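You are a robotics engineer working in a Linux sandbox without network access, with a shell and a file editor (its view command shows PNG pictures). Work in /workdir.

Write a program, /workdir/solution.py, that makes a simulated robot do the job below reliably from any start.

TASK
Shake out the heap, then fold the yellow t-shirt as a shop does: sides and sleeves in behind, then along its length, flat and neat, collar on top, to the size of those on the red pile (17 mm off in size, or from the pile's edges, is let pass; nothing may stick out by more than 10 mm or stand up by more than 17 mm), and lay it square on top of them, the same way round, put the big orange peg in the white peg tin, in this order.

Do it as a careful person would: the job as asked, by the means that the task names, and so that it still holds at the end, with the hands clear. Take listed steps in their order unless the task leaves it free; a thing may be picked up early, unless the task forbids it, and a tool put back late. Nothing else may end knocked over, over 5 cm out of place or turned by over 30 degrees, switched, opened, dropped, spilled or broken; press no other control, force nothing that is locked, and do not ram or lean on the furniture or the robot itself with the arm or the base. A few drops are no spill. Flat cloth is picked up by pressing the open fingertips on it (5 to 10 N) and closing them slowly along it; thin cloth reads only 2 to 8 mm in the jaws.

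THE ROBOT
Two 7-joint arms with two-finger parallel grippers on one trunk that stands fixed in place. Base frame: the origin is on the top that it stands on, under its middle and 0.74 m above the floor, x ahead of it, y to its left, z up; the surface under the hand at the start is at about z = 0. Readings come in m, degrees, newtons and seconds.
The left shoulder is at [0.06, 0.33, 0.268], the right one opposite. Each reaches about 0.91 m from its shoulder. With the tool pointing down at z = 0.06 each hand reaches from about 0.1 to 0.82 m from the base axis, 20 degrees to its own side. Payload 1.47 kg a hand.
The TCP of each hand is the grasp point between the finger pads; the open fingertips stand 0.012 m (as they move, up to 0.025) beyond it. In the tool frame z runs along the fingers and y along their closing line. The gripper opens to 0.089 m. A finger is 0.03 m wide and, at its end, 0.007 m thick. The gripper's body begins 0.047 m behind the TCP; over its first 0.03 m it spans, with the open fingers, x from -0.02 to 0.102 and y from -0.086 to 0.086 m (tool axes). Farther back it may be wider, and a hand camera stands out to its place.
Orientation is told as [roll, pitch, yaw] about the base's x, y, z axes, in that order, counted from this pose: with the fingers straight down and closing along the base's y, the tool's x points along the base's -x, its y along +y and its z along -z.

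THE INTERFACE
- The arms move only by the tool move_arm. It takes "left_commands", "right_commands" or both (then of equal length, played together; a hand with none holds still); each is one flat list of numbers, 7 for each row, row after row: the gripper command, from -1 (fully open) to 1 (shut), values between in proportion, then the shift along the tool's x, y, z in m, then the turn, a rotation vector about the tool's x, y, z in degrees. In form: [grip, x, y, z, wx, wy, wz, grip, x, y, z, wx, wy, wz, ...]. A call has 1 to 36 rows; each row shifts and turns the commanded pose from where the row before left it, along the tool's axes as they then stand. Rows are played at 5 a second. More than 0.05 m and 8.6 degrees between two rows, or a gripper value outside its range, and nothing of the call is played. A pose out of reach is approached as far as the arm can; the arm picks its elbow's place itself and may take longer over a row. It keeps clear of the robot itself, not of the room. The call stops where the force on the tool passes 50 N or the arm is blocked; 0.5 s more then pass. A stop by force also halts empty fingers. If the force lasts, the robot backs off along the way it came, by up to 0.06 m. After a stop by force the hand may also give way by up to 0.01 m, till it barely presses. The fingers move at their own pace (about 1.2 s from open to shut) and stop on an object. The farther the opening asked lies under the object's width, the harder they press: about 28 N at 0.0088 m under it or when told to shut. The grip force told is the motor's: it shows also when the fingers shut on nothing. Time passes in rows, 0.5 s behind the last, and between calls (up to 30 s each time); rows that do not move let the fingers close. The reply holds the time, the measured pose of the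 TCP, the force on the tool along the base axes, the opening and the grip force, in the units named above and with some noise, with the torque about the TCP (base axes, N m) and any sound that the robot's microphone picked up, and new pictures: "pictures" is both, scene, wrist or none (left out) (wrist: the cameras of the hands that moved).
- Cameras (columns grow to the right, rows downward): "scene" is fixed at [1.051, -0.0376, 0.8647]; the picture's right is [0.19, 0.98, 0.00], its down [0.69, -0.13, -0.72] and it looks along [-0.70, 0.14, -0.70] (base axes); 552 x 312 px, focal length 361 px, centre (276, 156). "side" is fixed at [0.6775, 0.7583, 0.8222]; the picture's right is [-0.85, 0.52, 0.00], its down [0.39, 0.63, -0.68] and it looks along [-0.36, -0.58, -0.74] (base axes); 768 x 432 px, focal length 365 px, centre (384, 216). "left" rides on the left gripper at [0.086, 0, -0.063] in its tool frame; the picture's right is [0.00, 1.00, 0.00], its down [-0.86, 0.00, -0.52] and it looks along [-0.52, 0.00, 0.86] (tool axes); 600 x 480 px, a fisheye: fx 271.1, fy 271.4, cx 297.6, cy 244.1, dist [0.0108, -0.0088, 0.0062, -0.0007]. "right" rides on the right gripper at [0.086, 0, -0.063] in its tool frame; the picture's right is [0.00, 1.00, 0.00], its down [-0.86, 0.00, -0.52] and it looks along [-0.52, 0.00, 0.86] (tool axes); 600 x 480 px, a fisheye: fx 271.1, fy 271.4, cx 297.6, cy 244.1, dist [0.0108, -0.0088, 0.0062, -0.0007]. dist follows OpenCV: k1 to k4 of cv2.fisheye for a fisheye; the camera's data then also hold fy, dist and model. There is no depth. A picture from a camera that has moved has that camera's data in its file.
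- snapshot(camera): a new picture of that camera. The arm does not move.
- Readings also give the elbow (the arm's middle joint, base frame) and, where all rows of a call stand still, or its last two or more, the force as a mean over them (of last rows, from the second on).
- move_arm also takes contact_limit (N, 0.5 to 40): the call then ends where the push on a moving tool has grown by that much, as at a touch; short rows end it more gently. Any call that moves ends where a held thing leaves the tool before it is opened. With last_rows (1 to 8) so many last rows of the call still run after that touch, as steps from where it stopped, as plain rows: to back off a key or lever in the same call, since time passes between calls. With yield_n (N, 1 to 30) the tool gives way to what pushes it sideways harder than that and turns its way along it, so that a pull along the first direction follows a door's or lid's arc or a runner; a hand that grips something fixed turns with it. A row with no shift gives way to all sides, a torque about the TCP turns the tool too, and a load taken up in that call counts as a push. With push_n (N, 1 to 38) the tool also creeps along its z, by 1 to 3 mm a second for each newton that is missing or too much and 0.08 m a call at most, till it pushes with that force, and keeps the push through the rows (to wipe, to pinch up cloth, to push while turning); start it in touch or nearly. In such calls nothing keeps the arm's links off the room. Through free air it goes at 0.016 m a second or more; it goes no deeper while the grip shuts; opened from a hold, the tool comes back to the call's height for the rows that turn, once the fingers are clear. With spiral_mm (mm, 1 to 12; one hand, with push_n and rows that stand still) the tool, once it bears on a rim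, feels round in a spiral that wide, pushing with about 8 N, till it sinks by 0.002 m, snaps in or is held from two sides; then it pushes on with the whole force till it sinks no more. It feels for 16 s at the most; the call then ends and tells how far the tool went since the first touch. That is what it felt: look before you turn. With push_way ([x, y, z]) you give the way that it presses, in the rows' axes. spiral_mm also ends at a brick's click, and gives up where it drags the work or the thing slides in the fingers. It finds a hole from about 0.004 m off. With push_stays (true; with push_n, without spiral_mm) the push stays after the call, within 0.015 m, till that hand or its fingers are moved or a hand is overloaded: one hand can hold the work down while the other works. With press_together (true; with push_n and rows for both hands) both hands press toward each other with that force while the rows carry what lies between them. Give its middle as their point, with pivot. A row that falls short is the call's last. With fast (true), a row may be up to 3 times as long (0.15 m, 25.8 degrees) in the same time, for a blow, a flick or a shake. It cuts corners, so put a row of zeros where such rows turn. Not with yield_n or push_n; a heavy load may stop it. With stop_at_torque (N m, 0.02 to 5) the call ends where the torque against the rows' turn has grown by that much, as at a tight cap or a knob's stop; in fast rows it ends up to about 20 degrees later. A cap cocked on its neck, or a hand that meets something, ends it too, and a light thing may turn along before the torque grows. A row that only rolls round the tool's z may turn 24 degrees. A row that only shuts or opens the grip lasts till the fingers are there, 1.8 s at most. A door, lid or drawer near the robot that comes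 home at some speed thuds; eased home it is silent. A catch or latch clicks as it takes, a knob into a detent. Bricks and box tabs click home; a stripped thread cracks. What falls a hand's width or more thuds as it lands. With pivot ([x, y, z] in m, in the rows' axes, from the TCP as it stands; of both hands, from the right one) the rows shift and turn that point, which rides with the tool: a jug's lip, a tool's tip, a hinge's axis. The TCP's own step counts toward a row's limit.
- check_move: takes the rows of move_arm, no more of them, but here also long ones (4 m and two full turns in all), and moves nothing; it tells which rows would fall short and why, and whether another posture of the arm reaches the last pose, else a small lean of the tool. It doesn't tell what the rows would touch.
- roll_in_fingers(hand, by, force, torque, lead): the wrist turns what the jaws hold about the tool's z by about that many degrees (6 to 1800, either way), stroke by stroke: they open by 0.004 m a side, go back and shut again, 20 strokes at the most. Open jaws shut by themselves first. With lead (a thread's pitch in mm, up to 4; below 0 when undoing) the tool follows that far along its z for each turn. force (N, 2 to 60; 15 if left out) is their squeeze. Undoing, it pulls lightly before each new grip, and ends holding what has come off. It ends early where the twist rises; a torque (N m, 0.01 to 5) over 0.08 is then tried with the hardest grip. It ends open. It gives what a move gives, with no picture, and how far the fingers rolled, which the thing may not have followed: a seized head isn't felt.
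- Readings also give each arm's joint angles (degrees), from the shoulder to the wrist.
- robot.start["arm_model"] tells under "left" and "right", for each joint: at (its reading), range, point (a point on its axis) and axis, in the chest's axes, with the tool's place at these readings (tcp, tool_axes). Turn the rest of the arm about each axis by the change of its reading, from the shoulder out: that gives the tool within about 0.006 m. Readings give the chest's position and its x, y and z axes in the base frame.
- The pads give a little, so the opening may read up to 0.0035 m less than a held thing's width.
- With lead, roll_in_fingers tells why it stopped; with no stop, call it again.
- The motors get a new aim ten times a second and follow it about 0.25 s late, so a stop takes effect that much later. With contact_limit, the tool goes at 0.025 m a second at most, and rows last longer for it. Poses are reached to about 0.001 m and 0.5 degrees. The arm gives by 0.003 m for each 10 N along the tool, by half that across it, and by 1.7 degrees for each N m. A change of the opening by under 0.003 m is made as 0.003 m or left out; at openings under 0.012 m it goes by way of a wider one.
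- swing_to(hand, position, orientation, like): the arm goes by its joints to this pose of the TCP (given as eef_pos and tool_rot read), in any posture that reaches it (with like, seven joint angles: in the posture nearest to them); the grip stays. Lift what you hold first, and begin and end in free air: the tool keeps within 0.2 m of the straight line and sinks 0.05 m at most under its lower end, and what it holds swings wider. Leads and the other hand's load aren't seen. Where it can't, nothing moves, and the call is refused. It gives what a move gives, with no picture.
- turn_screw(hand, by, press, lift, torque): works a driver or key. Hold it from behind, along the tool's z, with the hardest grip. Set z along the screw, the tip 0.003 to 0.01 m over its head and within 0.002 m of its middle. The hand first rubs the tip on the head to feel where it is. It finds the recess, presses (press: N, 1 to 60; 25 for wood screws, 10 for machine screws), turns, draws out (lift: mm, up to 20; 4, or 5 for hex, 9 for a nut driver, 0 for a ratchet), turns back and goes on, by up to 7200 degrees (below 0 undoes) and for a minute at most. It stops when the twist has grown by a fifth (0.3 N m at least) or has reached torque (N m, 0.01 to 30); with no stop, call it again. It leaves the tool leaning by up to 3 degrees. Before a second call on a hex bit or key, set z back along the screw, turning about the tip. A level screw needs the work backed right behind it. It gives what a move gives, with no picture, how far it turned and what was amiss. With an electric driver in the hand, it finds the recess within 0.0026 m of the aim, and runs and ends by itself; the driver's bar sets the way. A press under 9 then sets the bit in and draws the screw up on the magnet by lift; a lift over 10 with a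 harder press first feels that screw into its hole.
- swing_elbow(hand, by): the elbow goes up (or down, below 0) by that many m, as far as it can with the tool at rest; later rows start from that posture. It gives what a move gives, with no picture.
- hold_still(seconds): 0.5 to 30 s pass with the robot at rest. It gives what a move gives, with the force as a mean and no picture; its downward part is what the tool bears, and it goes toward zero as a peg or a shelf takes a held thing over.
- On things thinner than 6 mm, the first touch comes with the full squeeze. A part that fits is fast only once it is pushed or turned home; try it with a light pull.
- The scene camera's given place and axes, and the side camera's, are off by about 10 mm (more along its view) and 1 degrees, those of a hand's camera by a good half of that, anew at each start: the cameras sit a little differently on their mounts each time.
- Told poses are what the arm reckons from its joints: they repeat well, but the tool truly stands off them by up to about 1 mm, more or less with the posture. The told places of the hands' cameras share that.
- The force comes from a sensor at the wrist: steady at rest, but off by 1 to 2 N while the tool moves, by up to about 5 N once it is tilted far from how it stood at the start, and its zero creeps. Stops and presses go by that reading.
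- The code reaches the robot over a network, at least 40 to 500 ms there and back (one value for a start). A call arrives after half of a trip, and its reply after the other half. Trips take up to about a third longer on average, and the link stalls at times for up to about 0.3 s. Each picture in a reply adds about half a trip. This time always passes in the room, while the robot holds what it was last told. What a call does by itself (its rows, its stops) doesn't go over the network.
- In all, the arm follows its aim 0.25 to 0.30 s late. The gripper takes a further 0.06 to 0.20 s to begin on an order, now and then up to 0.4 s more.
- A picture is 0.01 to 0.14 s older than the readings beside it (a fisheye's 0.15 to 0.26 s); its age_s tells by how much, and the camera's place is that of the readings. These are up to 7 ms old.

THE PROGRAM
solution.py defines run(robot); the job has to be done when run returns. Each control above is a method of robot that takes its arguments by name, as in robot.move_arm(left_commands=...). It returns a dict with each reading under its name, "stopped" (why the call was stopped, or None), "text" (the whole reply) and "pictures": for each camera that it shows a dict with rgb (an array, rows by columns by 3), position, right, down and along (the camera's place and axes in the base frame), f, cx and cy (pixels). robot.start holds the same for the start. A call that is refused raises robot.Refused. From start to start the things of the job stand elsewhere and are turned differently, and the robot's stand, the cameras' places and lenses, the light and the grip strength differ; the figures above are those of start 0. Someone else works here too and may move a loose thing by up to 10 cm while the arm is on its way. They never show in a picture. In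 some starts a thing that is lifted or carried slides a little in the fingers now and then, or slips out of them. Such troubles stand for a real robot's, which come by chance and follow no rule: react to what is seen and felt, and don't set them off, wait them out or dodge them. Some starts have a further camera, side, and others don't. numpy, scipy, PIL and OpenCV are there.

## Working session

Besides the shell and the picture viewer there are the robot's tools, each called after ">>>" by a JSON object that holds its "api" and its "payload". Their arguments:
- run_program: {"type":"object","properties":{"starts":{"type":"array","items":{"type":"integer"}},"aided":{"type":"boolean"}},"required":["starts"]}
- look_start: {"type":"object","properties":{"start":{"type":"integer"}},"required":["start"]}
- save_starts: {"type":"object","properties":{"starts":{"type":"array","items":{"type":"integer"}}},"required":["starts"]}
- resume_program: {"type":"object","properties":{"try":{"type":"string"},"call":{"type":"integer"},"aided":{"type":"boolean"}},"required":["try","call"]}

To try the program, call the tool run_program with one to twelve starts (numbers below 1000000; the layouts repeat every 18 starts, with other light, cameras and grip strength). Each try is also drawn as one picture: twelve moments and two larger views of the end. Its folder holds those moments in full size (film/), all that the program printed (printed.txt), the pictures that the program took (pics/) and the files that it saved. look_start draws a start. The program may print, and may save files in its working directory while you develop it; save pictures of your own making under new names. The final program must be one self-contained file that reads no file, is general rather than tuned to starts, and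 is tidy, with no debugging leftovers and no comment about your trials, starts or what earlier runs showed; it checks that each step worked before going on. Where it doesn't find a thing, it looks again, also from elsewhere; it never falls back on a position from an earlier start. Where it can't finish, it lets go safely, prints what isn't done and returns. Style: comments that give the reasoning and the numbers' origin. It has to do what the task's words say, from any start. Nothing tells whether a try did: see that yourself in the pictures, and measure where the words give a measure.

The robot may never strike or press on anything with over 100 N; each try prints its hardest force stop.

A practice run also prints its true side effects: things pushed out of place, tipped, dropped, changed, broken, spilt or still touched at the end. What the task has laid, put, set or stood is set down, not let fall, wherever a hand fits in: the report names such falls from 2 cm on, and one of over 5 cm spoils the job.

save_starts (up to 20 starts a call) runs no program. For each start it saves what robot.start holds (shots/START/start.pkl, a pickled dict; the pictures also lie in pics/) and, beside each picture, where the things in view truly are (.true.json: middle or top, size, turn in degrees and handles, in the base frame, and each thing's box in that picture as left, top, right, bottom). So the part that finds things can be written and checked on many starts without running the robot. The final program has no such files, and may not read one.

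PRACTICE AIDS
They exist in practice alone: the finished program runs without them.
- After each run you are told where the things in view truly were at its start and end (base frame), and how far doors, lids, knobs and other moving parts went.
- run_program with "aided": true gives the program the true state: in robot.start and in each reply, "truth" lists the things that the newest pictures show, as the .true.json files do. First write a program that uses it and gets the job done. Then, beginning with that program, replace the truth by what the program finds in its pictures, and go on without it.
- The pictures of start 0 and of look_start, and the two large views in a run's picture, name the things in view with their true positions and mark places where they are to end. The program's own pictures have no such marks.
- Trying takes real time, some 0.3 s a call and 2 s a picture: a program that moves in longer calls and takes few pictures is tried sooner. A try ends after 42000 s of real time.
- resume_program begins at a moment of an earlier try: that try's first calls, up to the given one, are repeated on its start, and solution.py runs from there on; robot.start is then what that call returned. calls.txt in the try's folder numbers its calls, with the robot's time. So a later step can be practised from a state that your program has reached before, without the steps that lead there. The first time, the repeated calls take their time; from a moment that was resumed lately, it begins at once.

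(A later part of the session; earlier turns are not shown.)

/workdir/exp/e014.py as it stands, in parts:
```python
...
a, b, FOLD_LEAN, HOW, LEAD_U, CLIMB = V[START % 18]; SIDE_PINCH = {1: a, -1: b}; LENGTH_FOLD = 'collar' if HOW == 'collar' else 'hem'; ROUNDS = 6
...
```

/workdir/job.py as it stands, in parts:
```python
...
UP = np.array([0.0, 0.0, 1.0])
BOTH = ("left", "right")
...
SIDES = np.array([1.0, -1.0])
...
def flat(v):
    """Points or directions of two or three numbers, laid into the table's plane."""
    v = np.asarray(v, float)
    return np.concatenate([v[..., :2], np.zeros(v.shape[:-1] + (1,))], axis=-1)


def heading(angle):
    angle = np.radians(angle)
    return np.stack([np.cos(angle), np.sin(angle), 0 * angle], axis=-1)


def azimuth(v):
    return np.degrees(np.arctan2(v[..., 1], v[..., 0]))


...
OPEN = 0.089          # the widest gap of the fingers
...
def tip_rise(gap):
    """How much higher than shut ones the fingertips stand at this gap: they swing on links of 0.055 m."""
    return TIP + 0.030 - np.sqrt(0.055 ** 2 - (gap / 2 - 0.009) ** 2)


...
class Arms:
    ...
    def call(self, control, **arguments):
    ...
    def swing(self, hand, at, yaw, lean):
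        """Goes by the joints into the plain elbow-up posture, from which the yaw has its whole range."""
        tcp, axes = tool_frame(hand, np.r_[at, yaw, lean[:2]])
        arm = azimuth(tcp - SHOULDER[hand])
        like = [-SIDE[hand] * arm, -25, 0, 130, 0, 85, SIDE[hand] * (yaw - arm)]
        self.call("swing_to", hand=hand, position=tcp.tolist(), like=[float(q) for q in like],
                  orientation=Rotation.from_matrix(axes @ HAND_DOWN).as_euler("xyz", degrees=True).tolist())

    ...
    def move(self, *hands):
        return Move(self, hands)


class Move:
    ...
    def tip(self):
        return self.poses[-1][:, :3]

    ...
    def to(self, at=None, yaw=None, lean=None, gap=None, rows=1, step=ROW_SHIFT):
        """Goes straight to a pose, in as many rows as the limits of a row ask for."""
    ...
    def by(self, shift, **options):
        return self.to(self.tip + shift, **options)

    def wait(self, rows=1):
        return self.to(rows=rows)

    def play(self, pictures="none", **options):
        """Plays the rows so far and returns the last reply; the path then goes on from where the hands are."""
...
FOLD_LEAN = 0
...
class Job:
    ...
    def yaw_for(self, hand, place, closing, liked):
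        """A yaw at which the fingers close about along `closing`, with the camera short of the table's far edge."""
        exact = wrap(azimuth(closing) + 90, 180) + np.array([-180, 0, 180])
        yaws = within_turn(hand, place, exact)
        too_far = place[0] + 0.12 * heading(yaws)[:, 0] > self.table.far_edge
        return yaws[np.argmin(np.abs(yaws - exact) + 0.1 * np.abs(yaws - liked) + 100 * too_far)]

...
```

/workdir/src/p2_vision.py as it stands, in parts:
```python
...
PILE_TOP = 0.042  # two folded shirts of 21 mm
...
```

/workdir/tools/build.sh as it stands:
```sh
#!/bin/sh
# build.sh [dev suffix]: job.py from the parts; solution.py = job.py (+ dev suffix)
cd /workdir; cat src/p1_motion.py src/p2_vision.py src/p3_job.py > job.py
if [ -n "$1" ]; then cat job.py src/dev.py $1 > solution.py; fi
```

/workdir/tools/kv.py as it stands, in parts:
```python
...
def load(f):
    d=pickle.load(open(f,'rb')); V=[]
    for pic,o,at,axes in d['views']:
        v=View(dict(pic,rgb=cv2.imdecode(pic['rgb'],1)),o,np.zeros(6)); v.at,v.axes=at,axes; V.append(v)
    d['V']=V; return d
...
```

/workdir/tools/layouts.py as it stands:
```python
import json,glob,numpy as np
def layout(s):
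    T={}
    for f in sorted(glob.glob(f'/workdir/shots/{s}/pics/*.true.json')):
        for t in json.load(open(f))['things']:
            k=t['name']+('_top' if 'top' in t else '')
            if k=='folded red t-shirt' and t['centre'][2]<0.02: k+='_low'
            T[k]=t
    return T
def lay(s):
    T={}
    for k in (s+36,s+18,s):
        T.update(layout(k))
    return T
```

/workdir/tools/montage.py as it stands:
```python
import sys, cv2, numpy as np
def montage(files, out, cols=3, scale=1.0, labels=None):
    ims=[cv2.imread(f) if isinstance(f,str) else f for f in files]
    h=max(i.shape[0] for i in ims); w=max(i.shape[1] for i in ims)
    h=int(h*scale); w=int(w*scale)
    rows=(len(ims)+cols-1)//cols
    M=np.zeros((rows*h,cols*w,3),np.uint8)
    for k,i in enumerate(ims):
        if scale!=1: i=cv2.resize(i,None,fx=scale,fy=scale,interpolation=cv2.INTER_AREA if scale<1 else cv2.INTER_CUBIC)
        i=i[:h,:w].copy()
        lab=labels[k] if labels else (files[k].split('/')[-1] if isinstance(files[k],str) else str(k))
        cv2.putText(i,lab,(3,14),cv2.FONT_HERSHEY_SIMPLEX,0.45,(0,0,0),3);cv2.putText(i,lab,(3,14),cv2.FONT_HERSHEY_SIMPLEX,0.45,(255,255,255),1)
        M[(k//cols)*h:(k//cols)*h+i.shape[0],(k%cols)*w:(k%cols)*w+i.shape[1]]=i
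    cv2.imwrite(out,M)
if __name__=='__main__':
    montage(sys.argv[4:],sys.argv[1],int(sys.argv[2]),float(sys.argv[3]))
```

View /workdir/view/a.png

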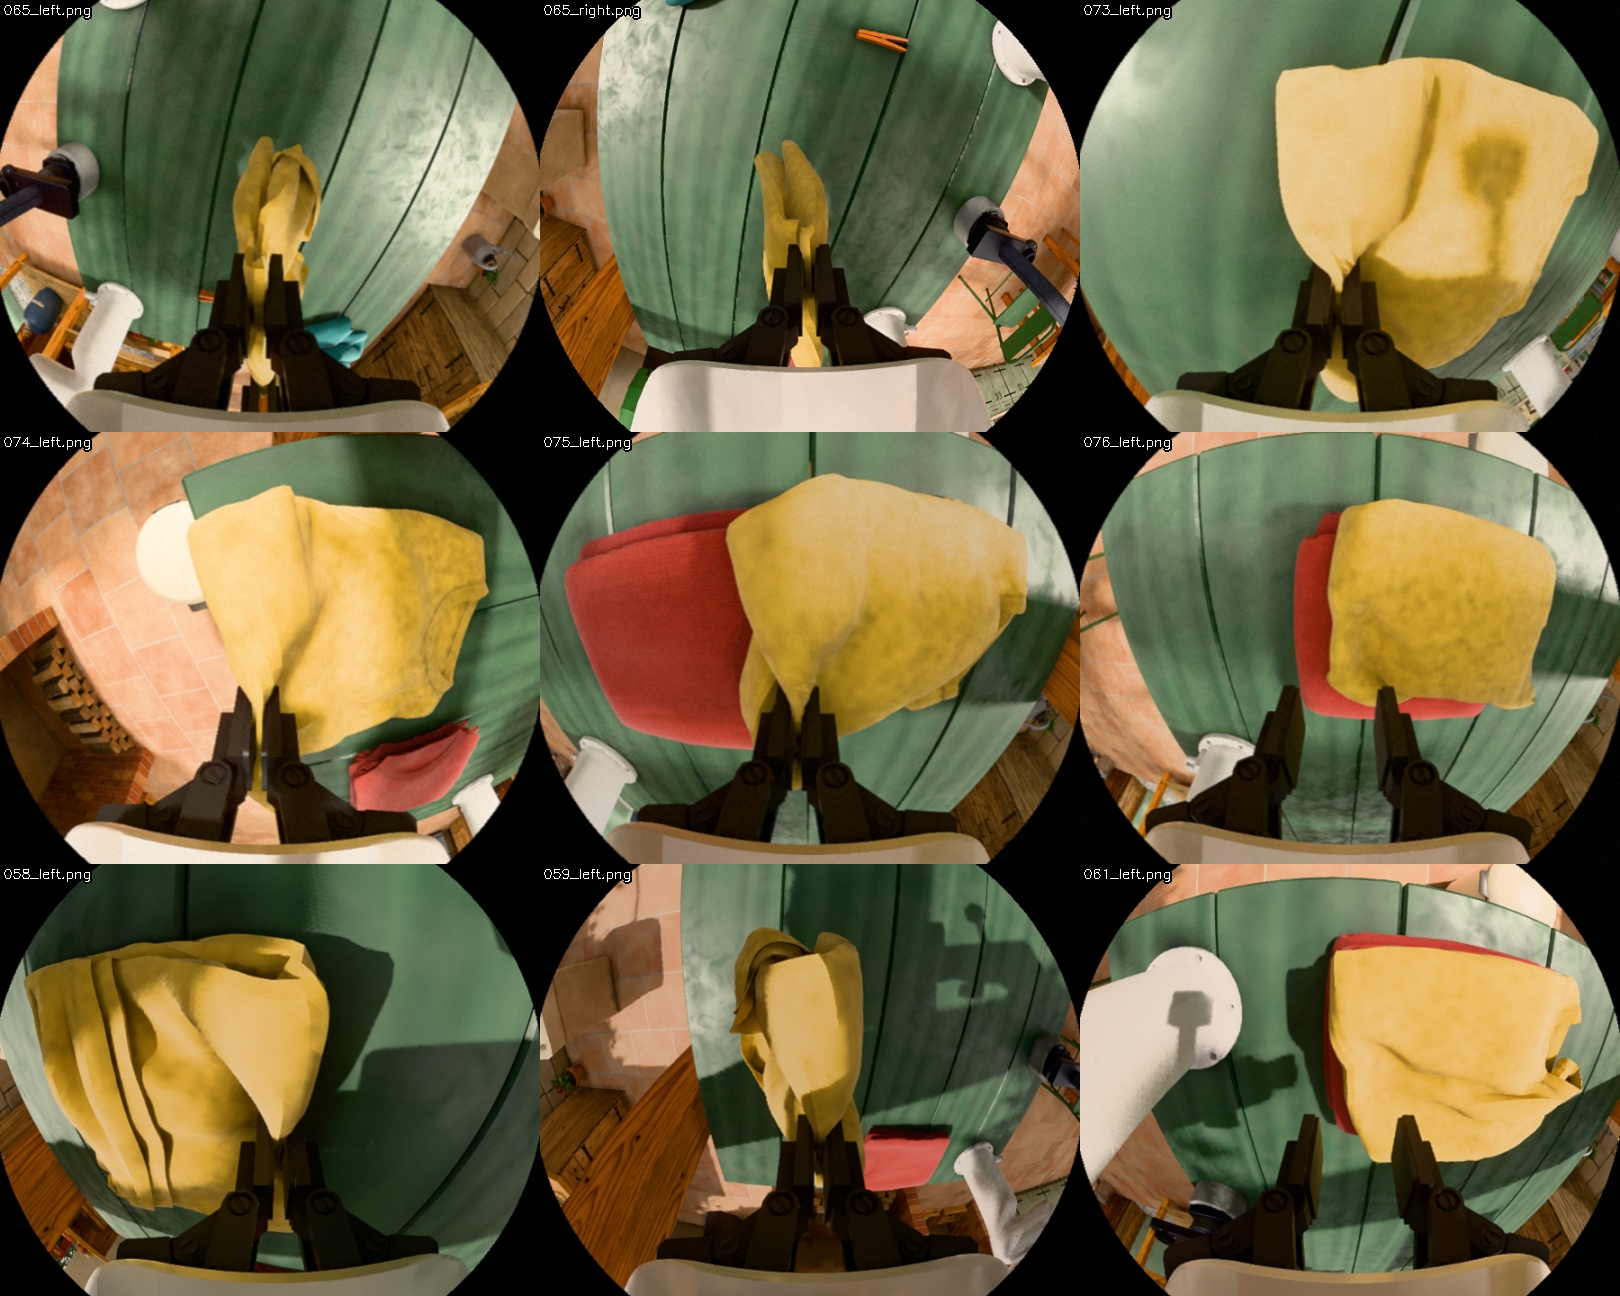

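View /workdir/runs/014_start16/film.png

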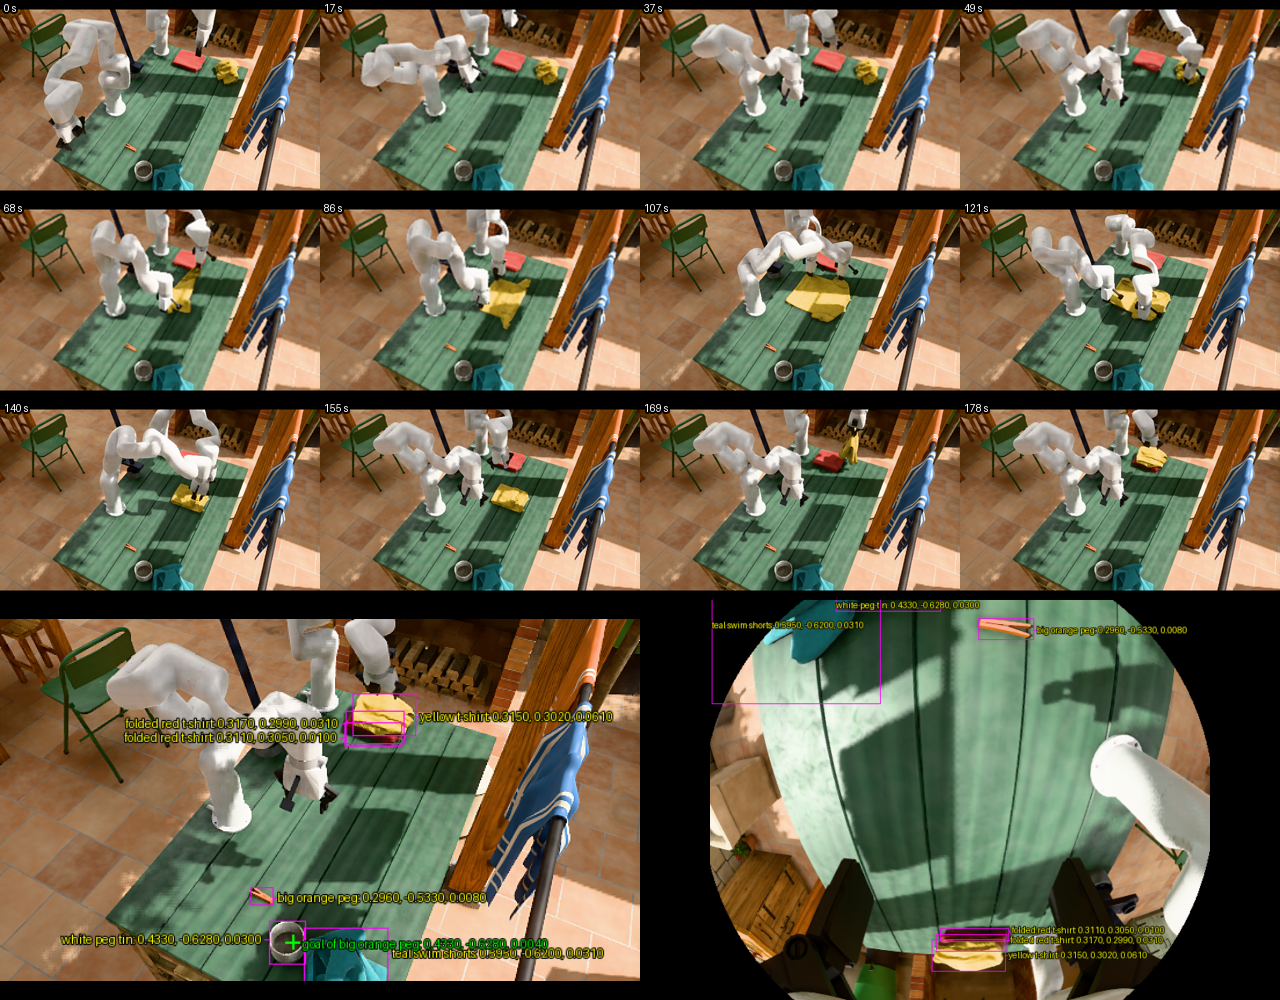

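```bash
cd /workdir && python3 - <<'E'
import sys,re,glob; sys.path.insert(0,'tools')
from montage import *
ims=[];lab=[]
for s in (0,3,7,16):
    sc=sorted(glob.glob(f'runs/014_start{s}/pics/*_scene.png'))[1:]
    sc=[f for f in sc if glob.glob(f.replace('scene','left')) and glob.glob(f.replace('scene','right'))][:4]
    for f,h in zip(sc,('left','left','right','right')):
        im=cv2.imread(f.replace('scene',h))[110:410,100:500]; ims.append(im); lab.append(f'{s} '+f[-13:-10]+h)
montage(ims,'view/a.png',4,1.0,lab)
E
python3 - <<'E'
import sys; sys.path.insert(0,'/workdir/tools')
from layouts import lay
import numpy as np
for n in range(18):
    T=lay(n); P=T['folded red t-shirt']; print(n,np.round(P['centre'][:2],3),round(P['yaw']+90),'heap',np.round(T['yellow t-shirt']['centre'][:2],2),'peg',np.round(T['big orange peg']['centre'][:2],2),'tin',np.round(T['white peg tin']['centre'][:2],2))
E
```

```text
0 [0.24  0.526] -20 heap [0.57 0.54] peg [ 0.24 -0.28] tin [ 0.38 -0.4 ]
1 [0.329 0.521] 24 heap [0.58 0.58] peg [ 0.3  -0.25] tin [ 0.37 -0.38]
2 [0.206 0.546] 8 heap [0.52 0.47] peg [ 0.21 -0.23] tin [ 0.32 -0.35]
3 [0.335 0.575] 0 heap [0.62 0.59] peg [ 0.3  -0.21] tin [ 0.4  -0.33]
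4 [0.304 0.53 ] -12 heap [0.6  0.46] peg [ 0.31 -0.28] tin [ 0.42 -0.35]Traceback (most recent call last):
  File "<stdin>", line 5, in <module>
KeyError: 'white peg tin'
```

View /workdir/view/a.png

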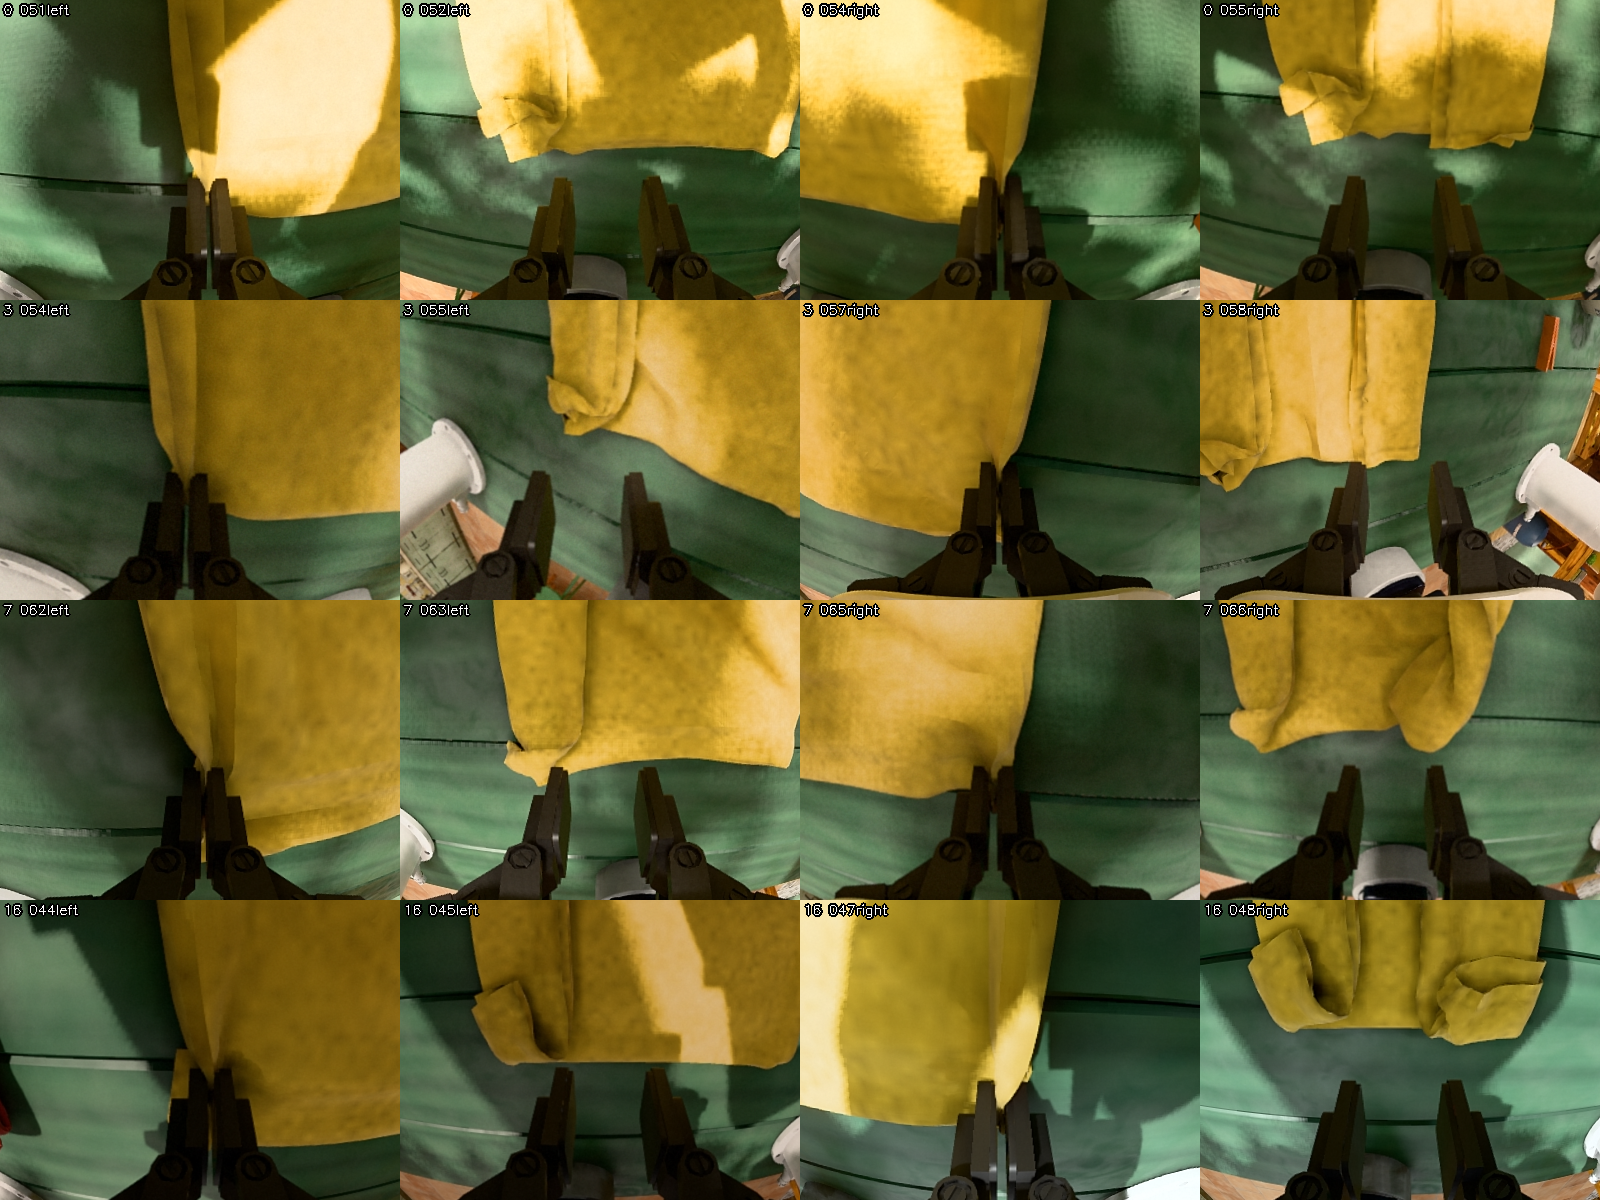

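```bash
cd /workdir
python3 - <<'E'
import sys; sys.path.insert(0,'/workdir/tools')
from layouts import lay
import numpy as np
for n in range(18):
    T=lay(n); P=T['folded red t-shirt']; g=lambda k:np.round(T[k]['centre'][:2],2) if k in T else None
    print(n,np.round(P['centre'][:2],3),round(P['yaw']+90),'heap',g('yellow t-shirt'),'peg',g('big orange peg'),'tin',g('white peg tin'),'shorts',g('teal swim shorts'))
E
cat base.py | sed -n 1,200p | grep -n "class Kin" -A42; python3 -c "
import pickle; s=pickle.load(open('/workdir/shots/0/start.pkl','rb')); print(s['arm_model']['right'])"
```

```text
0 [0.24  0.526] -20 heap [0.57 0.54] peg [ 0.24 -0.28] tin [ 0.38 -0.4 ] shorts [ 0.55 -0.37]
1 [0.329 0.521] 24 heap [0.58 0.58] peg [ 0.3  -0.25] tin [ 0.37 -0.38] shorts [ 0.6  -0.37]
2 [0.206 0.546] 8 heap [0.52 0.47] peg [ 0.21 -0.23] tin [ 0.32 -0.35] shorts [ 0.5  -0.37]
3 [0.335 0.575] 0 heap [0.62 0.59] peg [ 0.3  -0.21] tin [ 0.4  -0.33] shorts [ 0.6  -0.32]
4 [0.304 0.53 ] -12 heap [0.6  0.46] peg [ 0.31 -0.28] tin [ 0.42 -0.35] shorts [ 0.6  -0.37]
5 [0.32  0.402] -5 heap [0.6  0.32] peg [ 0.31 -0.44] tin None shorts None
6 [0.359 0.661] -2 heap [0.58 0.57] peg [ 0.31 -0.16] tin [ 0.39 -0.27] shorts [ 0.6  -0.27]
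7 [0.291 0.521] 8 heap [0.56 0.56] peg [ 0.26 -0.23] tin [ 0.33 -0.36] shorts None
8 [0.35  0.328] -16 heap [0.58 0.42] peg [ 0.31 -0.38] tin [ 0.4  -0.56] shorts None
9 [0.294 0.398] 13 heap [0.6  0.41] peg [ 0.3  -0.41] tin [ 0.37 -0.54] shorts [ 0.6  -0.52]
10 [0.167 0.646] 0 heap [0.44 0.66] peg [ 0.16 -0.18] tin [ 0.27 -0.28] shorts [ 0.44 -0.27]
11 [0.345 0.264] -4 heap [0.58 0.32] peg [ 0.3  -0.51] tin [ 0.37 -0.63] shorts None
12 [0.301 0.196] 13 heap [0.56 0.18] peg [ 0.26 -0.54] tin [ 0.3  -0.67] shorts None
13 [0.291 0.216] -12 heap [0.54 0.17] peg [ 0.25 -0.56] tin [ 0.29 -0.68] shorts None
14 [0.24  0.601] 8 heap [0.53 0.56] peg [ 0.2  -0.18] tin [ 0.3  -0.32] shorts [ 0.5  -0.32]
15 [0.294 0.375] 6 heap [0.62 0.44] peg [ 0.29 -0.41] tin [ 0.34 -0.51] shorts None
16 [0.317 0.299] 1 heap [0.6  0.32] peg [ 0.3  -0.53] tin [ 0.43 -0.63] shorts None
17 [0.289 0.621] 29 heap [0.56 0.66] peg [ 0.26 -0.14] tin [ 0.32 -0.3 ] shorts [ 0.55 -0.27]
19:class Kin:
20-    def __init__(s,m,chest):
21-        s.at=np.radians(m['at']); s.pt=np.array(m['point'])+chest; s.ax=np.array([unit(a) for a in m['axis']])
22-        s.tcp=np.array(m['tcp'])+chest; s.R=np.array(m['tool_axes']).T; s.R=Rot.from_matrix(s.R).as_matrix()
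23-        s.lim=np.radians(m['range'])
24-    def fk(s,q):
25-        R=np.eye(3); t=np.zeros(3); P=[];A=[]
26-        for i in range(7):
27-            P.append(R@s.pt[i]+t); A.append(R@s.ax[i])
28-            Ri=rodr(s.ax[i],q[i]-s.at[i]); t=t+R@(s.pt[i]-Ri@s.pt[i]); R=R@Ri
29-        return R@s.tcp+t,R@s.R,np.array(P),np.array(A)
30-    def ik(s,p,R,q,it=60,pref=None):
31-        q=np.array(q,float)
32-        for k in range(it):
33-            x,Rc,P,A=s.fk(q)
34-            e=np.r_[p-x,0.3*Rot.from_matrix(R@Rc.T).as_rotvec()]
35-            if np.linalg.norm(e)<2e-4 and (pref is None or k>it//2): break
36-            J=np.vstack([np.cross(A,x-P).T,0.3*A.T])
37-            Ji=J.T@np.linalg.inv(J@J.T+1e-4*np.eye(6)); dq=Ji@e
38-            if pref is not None and k<it//2: dq+=0.3*(np.eye(7)-Ji@J)@(pref(q)-q)
39-            dq*=min(1,0.3/np.abs(dq).max())
40-            q=np.clip(q+dq,s.lim[:,0]+0.03,s.lim[:,1]-0.03)
41-        return q,np.linalg.norm(e)
42-    def posture(s,p,R):
43-        d=p-s.pt[0]; az=np.arctan2(d[1],d[0])*s.ax[0][2]
44-        best=None
45-        for j7 in (0,2,-2):
46-            q,e=s.ik(p,R,[az,0,0,1.9,0,1.3,j7],pref=lambda q:np.r_[q[0],q[1],0,q[3],q[4]*0.5,q[5],q[6]*0.8])
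47-            c=e*100+abs(q[2])*0.3+abs(q[4])*0.1+abs(q[6])*0.05
48-            if best is None or c<best[0]: best=(c,q,e)
49-        return best[1],best[2]
50-class Track:
51-    def __init__(s,p,R,g): s.p=[np.array(p,float)]; s.R=[R]; s.g=[g]
52-    def need(s,p,R,step,turn):
53-        p=s.p[-1] if p is None else np.array(p,float); R=s.R[-1] if R is None else R
54-        return int(np.ceil(max(np.linalg.norm(p-s.p[-1])/step,np.degrees(Rot.from_matrix(s.R[-1].T@R).magnitude())/turn)-1e-6))
55-    def to(s,p=None,R=None,g=None,n=1,step=0.048,turn=8.4):
56-        p,R=s.ease(p,R)
57-        n=max(n,s.need(p,R,step,turn))
58-        p0,Ra,g0=s.p[-1],s.R[-1],s.g[-1]
59-        p=p0 if p is None else np.array(p,float); R=Ra if R is None else R; g=g0 if g is None else g
60-        w=Rot.from_matrix(Ra.T@R).as_rotvec()
61-        for i in range(1,n+1):
{'at': [36.04, -8.85, 4.21, 116.35, 0.68, 72.53, -139.94], 'range': [[-175.0, 175.0], [-116.0, 118.0], [-175.0, 175.0], [-3.0, 181.0], [-175.0, 175.0], [-95.0, 178.0], [-175.0, 175.0]], 'point': [[0.06, -0.33, 0.0], [0.06, -0.33, 0.0], [0.0236, -0.3565, 0.2895], [0.0631, -0.323, 0.2976], [0.3306, -0.0973, 0.2684], [0.3306, -0.0973, 0.2684], [0.3887, -0.0485, 0.1713]], 'axis': [[0.0, 0.0, 1.0], [-0.5884, 0.8086, 0.0], [-0.1244, -0.0905, 0.9881], [-0.6455, 0.7637, -0.0113], [0.7305, 0.613, -0.3011], [-0.6428, 0.7661, 0.0001], [-0.0008, -0.0006, -1.0]], 'slides': [False, False, False, False, False, False, False], 'tcp': [0.3886, -0.0486, 0.0215], 'tool_axes': [[-1.0, 0.0011, 0.0008], [0.0011, 1.0, -0.0006], [-0.0008, -0.0006, -1.0]]}
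```

```bash
cd /workdir && cat > exp/e015.py <<'E'
def reds(j):
    T = j.arms.call('snapshot', camera='left').get('truth', [])
    if isinstance(T, dict): T = T.get('things', T)
    R = sorted([t for t in T if t['name'] == 'folded red t-shirt'], key=lambda t: -t['centre'][2])
    print('reds', [(np.round(t['centre'], 3).tolist(), round(t['yaw'] + 90)) for t in R], file=sys.stderr)
    return flat(R[0]['centre']), R[0]['yaw'] + 90
def main(robot):
    j = Job(robot); a = j.arms; P = [3, 6, 10, 15][START % 4]
    for k in (1, 0): a.swing(BOTH[k], np.array([0.36, 0.38 * SIDES[k], 0.275]), 90 * SIDES[k], 20 * heading(90 * SIDES[k]))
    c, az = reds(j); goal = np.array([0.42, min(c[1], 0.27), 0])
    m = a.move('left'); z = PILE_TOP - tip_rise(OPEN)
    m.to(c + UP * 0.1, az + 90, 0 * UP, OPEN).to(c + UP * (z + 0.008)).play()
    m.to(c + UP * (z - 0.01), step=0.004).play(contact_limit=2)
    print('P', P, 'touch z %.4f' % (m.tip[0, 2] + tip_rise(OPEN)), file=sys.stderr)
    zz = UP * m.tip[0, 2]
    m.wait(3).to(np.array([0.42, c[1], 0]) + zz, step=0.02).play(push_n=P); print(a.reading['left_ft_force'], file=sys.stderr)
    m.to(goal + UP * m.tip[0, 2], 90, step=0.02).play(push_n=P); print(a.reading['left_ft_force'], goal, file=sys.stderr)
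    m.by(UP * 0.15).wait(2).play(); c2, az2 = reds(j)
    # back by side pushes, leaning so that only the fingertips touch
    lean = [0, 15, 30][START % 3]
    for way, half, far in ((heading(az2 + 90), 0.0945, (c - c2) @ heading(az2 + 90)), (heading(az2 + 180), 0.1145, (c - c2) @ heading(az2 + 180))):
        if far < 0.01: continue
        yaw = j.yaw_for.__func__(type('J', (), {'table': type('T', (), {'far_edge': 9})})(), 'left', c2, np.cross(way, UP), azimuth(way) if abs(azimuth(way)) < 120 else 0)
        s = c2 - way * (half + 0.035); zz = UP * (0.004 - tip_rise(OPEN) + 0.015 * np.sin(np.radians(lean)))
        m.to(s + UP * 0.12, yaw, way * lean).to(s + zz).by(way * (far + 0.022), step=0.025).play(); print('lean', lean, 'F', a.reading['left_ft_force'], 'aim', c2 + way * far, file=sys.stderr)
        m.by(-way * 0.015).by(UP * 0.17).to(lean=0 * UP).wait(2).play(); c2, _ = reds(j)
E
tools/build.sh exp/e015.py; python3 -c "
import pickle,json; print(json.load(open('/workdir/shots/0/pics/000_left.true.json')) if 0 else ''); import glob; print(glob.glob('/workdir/shots/0/*')); "; grep -h -m1 'Y corners' runs/014_start3/log.txt | head -2; cat tools/layouts.py
```

```text
['/workdir/shots/0/start.pkl', '/workdir/shots/0/pics']
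      Y corners [[0.664, 0.474, 0.008], [0.718, 0.546, 0.002], [0.553, 0.696, 0.003], [0.522, 0.648, 0.004]] own [[0.541, 0.592, 0.001], [0.614, 0.598, 0.001], [0.667, 0.494, 0.001], [0.568, 0.673, 0.001]] neck [0.704, 0.568, 0.005] top 0.111 open 0.21
import json,glob,numpy as np
def layout(s):
    T={}
    for f in sorted(glob.glob(f'/workdir/shots/{s}/pics/*.true.json')):
        for t in json.load(open(f))['things']:
            k=t['name']+('_top' if 'top' in t else '')
            if k=='folded red t-shirt' and t['centre'][2]<0.02: k+='_low'
            T[k]=t
    return T
def lay(s):
    T={}
    for k in (s+36,s+18,s):
        T.update(layout(k))
    return T
```

>>> {"api": "run_program", "payload": {"starts": [0,1,3,10,13,16], "aided": true}}

```text
start 0: the program ran to its end; ended at 34 s after 12 calls; force stops 0; side effects: none; picture: runs/015_start0/film.png
truly, at the start (base frame, m): yellow t-shirt middle [0.572, 0.541, 0.032], its own corners (two of the hem, then the upper outer ends) [[0.494, 0.527, 0.001], [0.565, 0.544, 0.001], [0.633, 0.45, 0.001], [0.508, 0.611, 0.001]], the middle of its top edge [0.658, 0.529, 0.005], 20% lying open; big orange peg middle [0.241, -0.28, 0.008], turned 5.0 degrees; white peg tin top [0.376, -0.403, 0.004], turned 172.0 degrees; folded red t-shirt middle [0.24, 0.526, 0.031], turned -110.0 degrees; folded red t-shirt middle [0.236, 0.533, 0.01], turned -112.0 degrees; teal swim shorts middle [0.545, -0.371, 0.031], its own corners (two of the hem, then the upper outer ends) [[0.502, -0.339, 0.001], [0.531, -0.451, 0.001], [0.578, -0.413, 0.004], [0.599, -0.378, 0.001]], the middle of its top edge [0.655, -0.394, 0.02], 24% lying open; white peg tin middle [0.376, -0.403, 0.03], turned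 -98.0 degrees
truly, at the end (base frame, m): yellow t-shirt middle [0.572, 0.541, 0.032], its own corners (two of the hem, then the upper outer ends) [[0.494, 0.527, 0.001], [0.565, 0.544, 0.001], [0.633, 0.45, 0.001], [0.508, 0.611, 0.001]], the middle of its top edge [0.658, 0.529, 0.005], 20% lying open; big orange peg middle [0.241, -0.28, 0.008], turned 5.0 degrees; white peg tin top [0.376, -0.403, 0.004], turned 172.0 degrees; folded red t-shirt middle [0.235, 0.524, 0.031], turned -120.0 degrees; folded red t-shirt middle [0.248, 0.542, 0.01], turned -118.0 degrees; white peg tin middle [0.376, -0.403, 0.03], turned -98.0 degrees; teal swim shorts middle [0.545, -0.371, 0.031], its own corners (two of the hem, then the upper outer ends) [[0.502, -0.339, 0.001], [0.531, -0.451, 0.001], [0.578, -0.413, 0.004], [0.599, -0.378, 0.001]], the middle of its top edge [0.655, -0.394, 0.02], 24% lying open
reds [([0.24, 0.526, 0.031], -20), ([0.236, 0.533, 0.01], -22)]
P 3 touch z 0.0352
[-0.5, -0.3, 1.9]
[-0.5, 0.2, -0.2] [0.42 0.27 0.  ]
reds [([0.34, 0.464, 0.031], -31), ([0.297, 0.515, 0.01], -29)]
lean 0 F [-0.6, 0.0, 0.1] aim [0.239 0.525 0.   ]
reds [([0.235, 0.524, 0.031], -30), ([0.248, 0.542, 0.01], -28)]
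real 82 calls 12

start 1: the program ran to its end; ended at 40 s after 15 calls; force stops 0; side effects: none; picture: runs/015_start1/film.png
truly, at the start (base frame, m): yellow t-shirt middle [0.58, 0.581, 0.032], its own corners (two of the hem, then the upper outer ends) [[0.502, 0.573, 0.001], [0.574, 0.585, 0.001], [0.635, 0.486, 0.001], [0.521, 0.655, 0.001]], the middle of its top edge [0.665, 0.563, 0.005], 20% lying open; big orange peg middle [0.297, -0.254, 0.008], turned -26.0 degrees; white peg tin top [0.372, -0.382, 0.004], turned -163.0 degrees; folded red t-shirt middle [0.329, 0.521, 0.031], turned -66.0 degrees; white peg tin middle [0.372, -0.382, 0.03], turned -73.0 degrees; folded red t-shirt middle [0.321, 0.523, 0.01], turned -68.0 degrees
truly, at the end (base frame, m): yellow t-shirt middle [0.571, 0.579, 0.026], its own corners (two of the hem, then the upper outer ends) [[0.499, 0.569, 0.002], [0.569, 0.582, 0.001], [0.635, 0.486, 0.001], [0.508, 0.652, 0.001]], the middle of its top edge [0.665, 0.566, 0.006], 21% lying open; big orange peg middle [0.297, -0.254, 0.008], turned -26.0 degrees; white peg tin top [0.372, -0.382, 0.004], turned -163.0 degrees; folded red t-shirt middle [0.332, 0.518, 0.031], turned -72.0 degrees; folded red t-shirt middle [0.328, 0.519, 0.01], turned -72.0 degrees; white peg tin middle [0.372, -0.382, 0.03], turned -73.0 degrees; teal swim shorts middle [0.595, -0.37, 0.031], its own corners (two of the hem, then the upper outer ends) [[0.552, -0.339, 0.001], [0.582, -0.451, 0.001], [0.628, -0.412, 0.004], [0.649, -0.378, 0.001]], the middle of its top edge [0.705, -0.394, 0.02], 24% lying open
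reds [([0.329, 0.521, 0.031], 24), ([0.321, 0.523, 0.01], 22)]
P 6 touch z 0.0417
[-0.6, 0.8, 3.2]
[0.1, -0.2, -0.3] [0.42 0.27 0.  ]
reds [([0.392, 0.43, 0.031], 18), ([0.37, 0.475, 0.01], 16)]
lean 15 F [0.1, -0.5, -0.2] aim [0.359 0.531 0.   ]
reds [([0.359, 0.523, 0.031], 21), ([0.351, 0.523, 0.01], 19)]
lean 15 F [1.3, 0.1, -0.2] aim [0.329 0.513 0.   ]
reds [([0.332, 0.518, 0.031], 18), ([0.328, 0.519, 0.01], 18)]
real 188 calls 15

start 3: the program ran to its end; ended at 17 s after 6 calls; force stops 1, the hardest at 50 N; side effects: ws tee pile does not stay where it was left; picture: runs/015_start3/film.png
truly, at the start (base frame, m): yellow t-shirt middle [0.621, 0.594, 0.032], its own corners (two of the hem, then the upper outer ends) [[0.541, 0.592, 0.001], [0.614, 0.598, 0.001], [0.667, 0.494, 0.001], [0.568, 0.673, 0.001]], the middle of its top edge [0.704, 0.568, 0.005], 21% lying open; big orange peg middle [0.297, -0.214, 0.008], turned 7.0 degrees; white peg tin top [0.399, -0.333, 0.004], turned -173.0 degrees; folded red t-shirt middle [0.335, 0.575, 0.031], turned -90.0 degrees; folded red t-shirt middle [0.329, 0.58, 0.01], turned -93.0 degrees; white peg tin middle [0.399, -0.333, 0.03], turned -83.0 degrees; teal swim shorts middle [0.595, -0.321, 0.031], its own corners (two of the hem, then the upper outer ends) [[0.552, -0.289, 0.001], [0.581, -0.401, 0.001], [0.628, -0.363, 0.004], [0.649, -0.329, 0.001]], the middle of its top edge [0.705, -0.344, 0.02], 24% lying open
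truly, at the end (base frame, m): yellow t-shirt middle [0.621, 0.594, 0.032], its own corners (two of the hem, then the upper outer ends) [[0.541, 0.592, 0.001], [0.614, 0.598, 0.001], [0.667, 0.494, 0.001], [0.568, 0.673, 0.001]], the middle of its top edge [0.704, 0.568, 0.005], 21% lying open; big orange peg middle [0.297, -0.214, 0.008], turned 7.0 degrees; white peg tin top [0.399, -0.333, 0.004], turned -173.0 degrees; folded red t-shirt middle [0.335, 0.575, 0.025], turned -90.0 degrees; folded red t-shirt middle [0.329, 0.58, 0.008], turned -93.0 degrees; white peg tin middle [0.399, -0.333, 0.03], turned -83.0 degrees; teal swim shorts middle [0.595, -0.321, 0.031], its own corners (two of the hem, then the upper outer ends) [[0.552, -0.289, 0.001], [0.581, -0.401, 0.001], [0.628, -0.363, 0.004], [0.649, -0.329, 0.001]], the middle of its top edge [0.705, -0.344, 0.02], 24% lying open
reds [([0.335, 0.575, 0.031], 0), ([0.329, 0.58, 0.01], -3)]
P 15 touch z 0.0385
hort of its place")
<run_path>.Setback: stopped in row 5 (left hand): the force on the tool passed its limit at 50 N (the readings are from after the stop); the commanded pose is now the measured one

real 38 calls 6

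start 10: the program ran to its end; ended at 17 s after 6 calls; force stops 1, the hardest at 50 N; side effects: ws tee pile was pushed out of place; ws tee pile is still touched; ws tee is still touched; picture: runs/015_start10/film.png
truly, at the start (base frame, m): yellow t-shirt middle [0.442, 0.661, 0.032], its own corners (two of the hem, then the upper outer ends) [[0.364, 0.646, 0.001], [0.435, 0.663, 0.001], [0.503, 0.569, 0.001], [0.378, 0.73, 0.001]], the middle of its top edge [0.528, 0.649, 0.005], 20% lying open; big orange peg middle [0.155, -0.18, 0.008], turned -3.0 degrees; white peg tin top [0.266, -0.276, 0.004], turned 161.0 degrees; folded red t-shirt middle [0.167, 0.646, 0.031], turned -90.0 degrees; folded red t-shirt middle [0.161, 0.651, 0.01], turned -92.0 degrees; teal swim shorts middle [0.445, -0.27, 0.031], its own corners (two of the hem, then the upper outer ends) [[0.402, -0.239, 0.001], [0.432, -0.351, 0.001], [0.478, -0.312, 0.004], [0.499, -0.278, 0.001]], the middle of its top edge [0.555, -0.294, 0.02], 24% lying open; white peg tin middle [0.266, -0.276, 0.03], turned -109.0 degrees; orange hand towel middle [0.69, 0.253, 0.573], its own corners [[0.686, 0.402, 0.428], [0.672, 0.108, 0.423], [0.693, 0.104, 0.432], [0.698, 0.401, 0.427]], 5% lying open
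truly, at the end (base frame, m): yellow t-shirt middle [0.489, 0.666, 0.03], its own corners (two of the hem, then the upper outer ends) [[0.415, 0.646, 0.001], [0.477, 0.667, 0.001], [0.535, 0.567, 0.001], [0.413, 0.736, 0.001]], the middle of its top edge [0.564, 0.646, 0.004], 19% lying open; big orange peg middle [0.155, -0.18, 0.008], turned -3.0 degrees; white peg tin top [0.266, -0.276, 0.004], turned 161.0 degrees; folded red t-shirt middle [0.299, 0.65, 0.025], turned -88.0 degrees; folded red t-shirt middle [0.255, 0.657, 0.008], turned -92.0 degrees; teal swim shorts middle [0.445, -0.27, 0.031], its own corners (two of the hem, then the upper outer ends) [[0.402, -0.239, 0.001], [0.432, -0.351, 0.001], [0.478, -0.312, 0.004], [0.499, -0.278, 0.001]], the middle of its top edge [0.555, -0.294, 0.02], 24% lying open; white peg tin middle [0.266, -0.276, 0.03], turned -109.0 degrees
reds [([0.167, 0.646, 0.031], 0), ([0.161, 0.651, 0.01], -2)]
P 10 touch z 0.0416
ort of its place")
<run_path>.Setback: stopped in row 16 (left hand): the force on the tool passed its limit at 50 N (the readings are from after the stop); the commanded pose is now the measured one

real 59 calls 6

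start 13: the program ran to its end; ended at 25 s after 12 calls; force stops 0; side effects: none; picture: runs/015_start13/film.png
truly, at the start (base frame, m): yellow t-shirt middle [0.541, 0.174, 0.032], its own corners (two of the hem, then the upper outer ends) [[0.462, 0.185, 0.001], [0.535, 0.179, 0.001], [0.57, 0.068, 0.001], [0.502, 0.26, 0.001]], the middle of its top edge [0.619, 0.136, 0.005], 21% lying open; big orange peg middle [0.248, -0.556, 0.008], turned 19.0 degrees; white peg tin top [0.294, -0.683, 0.004], turned -70.0 degrees; white peg tin middle [0.294, -0.683, 0.03], turned 20.0 degrees; folded red t-shirt middle [0.291, 0.216, 0.031], turned -102.0 degrees; folded red t-shirt middle [0.286, 0.222, 0.01], turned -105.0 degrees
truly, at the end (base frame, m): yellow t-shirt middle [0.482, 0.193, 0.024], its own corners (two of the hem, then the upper outer ends) [[0.404, 0.208, 0.001], [0.479, 0.184, 0.002], [0.542, 0.089, 0.001], [0.435, 0.272, 0.001]], the middle of its top edge [0.581, 0.171, 0.006], 21% lying open; big orange peg middle [0.248, -0.556, 0.008], turned 19.0 degrees; white peg tin top [0.294, -0.683, 0.004], turned -70.0 degrees; folded red t-shirt middle [0.299, 0.221, 0.031], turned -97.0 degrees; folded red t-shirt middle [0.286, 0.227, 0.01], turned -101.0 degrees; white peg tin middle [0.294, -0.683, 0.03], turned 20.0 degrees; teal swim shorts middle [0.545, -0.671, 0.031], its own corners (two of the hem, then the upper outer ends) [[0.502, -0.639, 0.001], [0.531, -0.751, 0.001], [0.578, -0.713, 0.004], [0.598, -0.678, 0.001]], the middle of its top edge [0.655, -0.694, 0.02], 24% lying open
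reds [([0.291, 0.216, 0.031], -12), ([0.286, 0.222, 0.01], -15)]
P 6 touch z 0.0417
[-0.4, -0.4, 3.3]
[0.3, -0.2, 4.5] [0.42  0.216 0.   ]
reds [([0.355, 0.212, 0.031], -9), ([0.334, 0.221, 0.01], -13)]
lean 15 F [2.3, -0.4, 6.4] aim [0.292 0.222 0.   ]
reds [([0.299, 0.221, 0.031], -7), ([0.286, 0.227, 0.01], -11)]
real 283 calls 12

start 16: the program ran to its end; ended at 25 s after 12 calls; force stops 0; side effects: none; picture: runs/015_start16/film.png
truly, at the start (base frame, m): yellow t-shirt middle [0.605, 0.315, 0.032], its own corners (two of the hem, then the upper outer ends) [[0.527, 0.329, 0.001], [0.599, 0.32, 0.001], [0.631, 0.208, 0.001], [0.569, 0.403, 0.001]], the middle of its top edge [0.682, 0.275, 0.005], 21% lying open; big orange peg middle [0.296, -0.533, 0.008], turned -4.0 degrees; white peg tin top [0.433, -0.628, 0.004], turned -176.0 degrees; white peg tin middle [0.433, -0.628, 0.03], turned -86.0 degrees; orange hand towel middle [0.84, -0.097, 0.573], its own corners [[0.836, 0.052, 0.428], [0.822, -0.242, 0.423], [0.843, -0.246, 0.432], [0.848, 0.051, 0.427]], 5% lying open
truly, at the end (base frame, m): yellow t-shirt middle [0.6, 0.316, 0.029], its own corners (two of the hem, then the upper outer ends) [[0.527, 0.329, 0.001], [0.599, 0.32, 0.001], [0.631, 0.208, 0.001], [0.569, 0.403, 0.001]], the middle of its top edge [0.682, 0.274, 0.005], 21% lying open; big orange peg middle [0.296, -0.533, 0.008], turned -4.0 degrees; white peg tin top [0.433, -0.628, 0.004], turned -176.0 degrees; folded red t-shirt middle [0.323, 0.29, 0.031], turned -89.0 degrees; folded red t-shirt middle [0.317, 0.299, 0.01], turned -92.0 degrees; white peg tin middle [0.433, -0.628, 0.03], turned -86.0 degrees; teal swim shorts middle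 [0.595, -0.62, 0.031], its own corners (two of the hem, then the upper outer ends) [[0.552, -0.589, 0.001], [0.582, -0.701, 0.001], [0.628, -0.662, 0.004], [0.649, -0.628, 0.001]], the middle of its top edge [0.705, -0.644, 0.02], 24% lying open
reds [([0.317, 0.299, 0.031], 1), ([0.311, 0.305, 0.01], -1)]
P 3 touch z 0.0416
[0.1, -0.2, 1.6]
[-0.9, 1.9, 3.9] [0.42 0.27 0.  ]
reds [([0.339, 0.29, 0.031], 1), ([0.326, 0.3, 0.01], -2)]
lean 15 F [0.2, -0.3, -0.7] aim [0.317 0.29  0.   ]
reds [([0.323, 0.29, 0.031], 1), ([0.317, 0.299, 0.01], -2)]
real 89 calls 12
```

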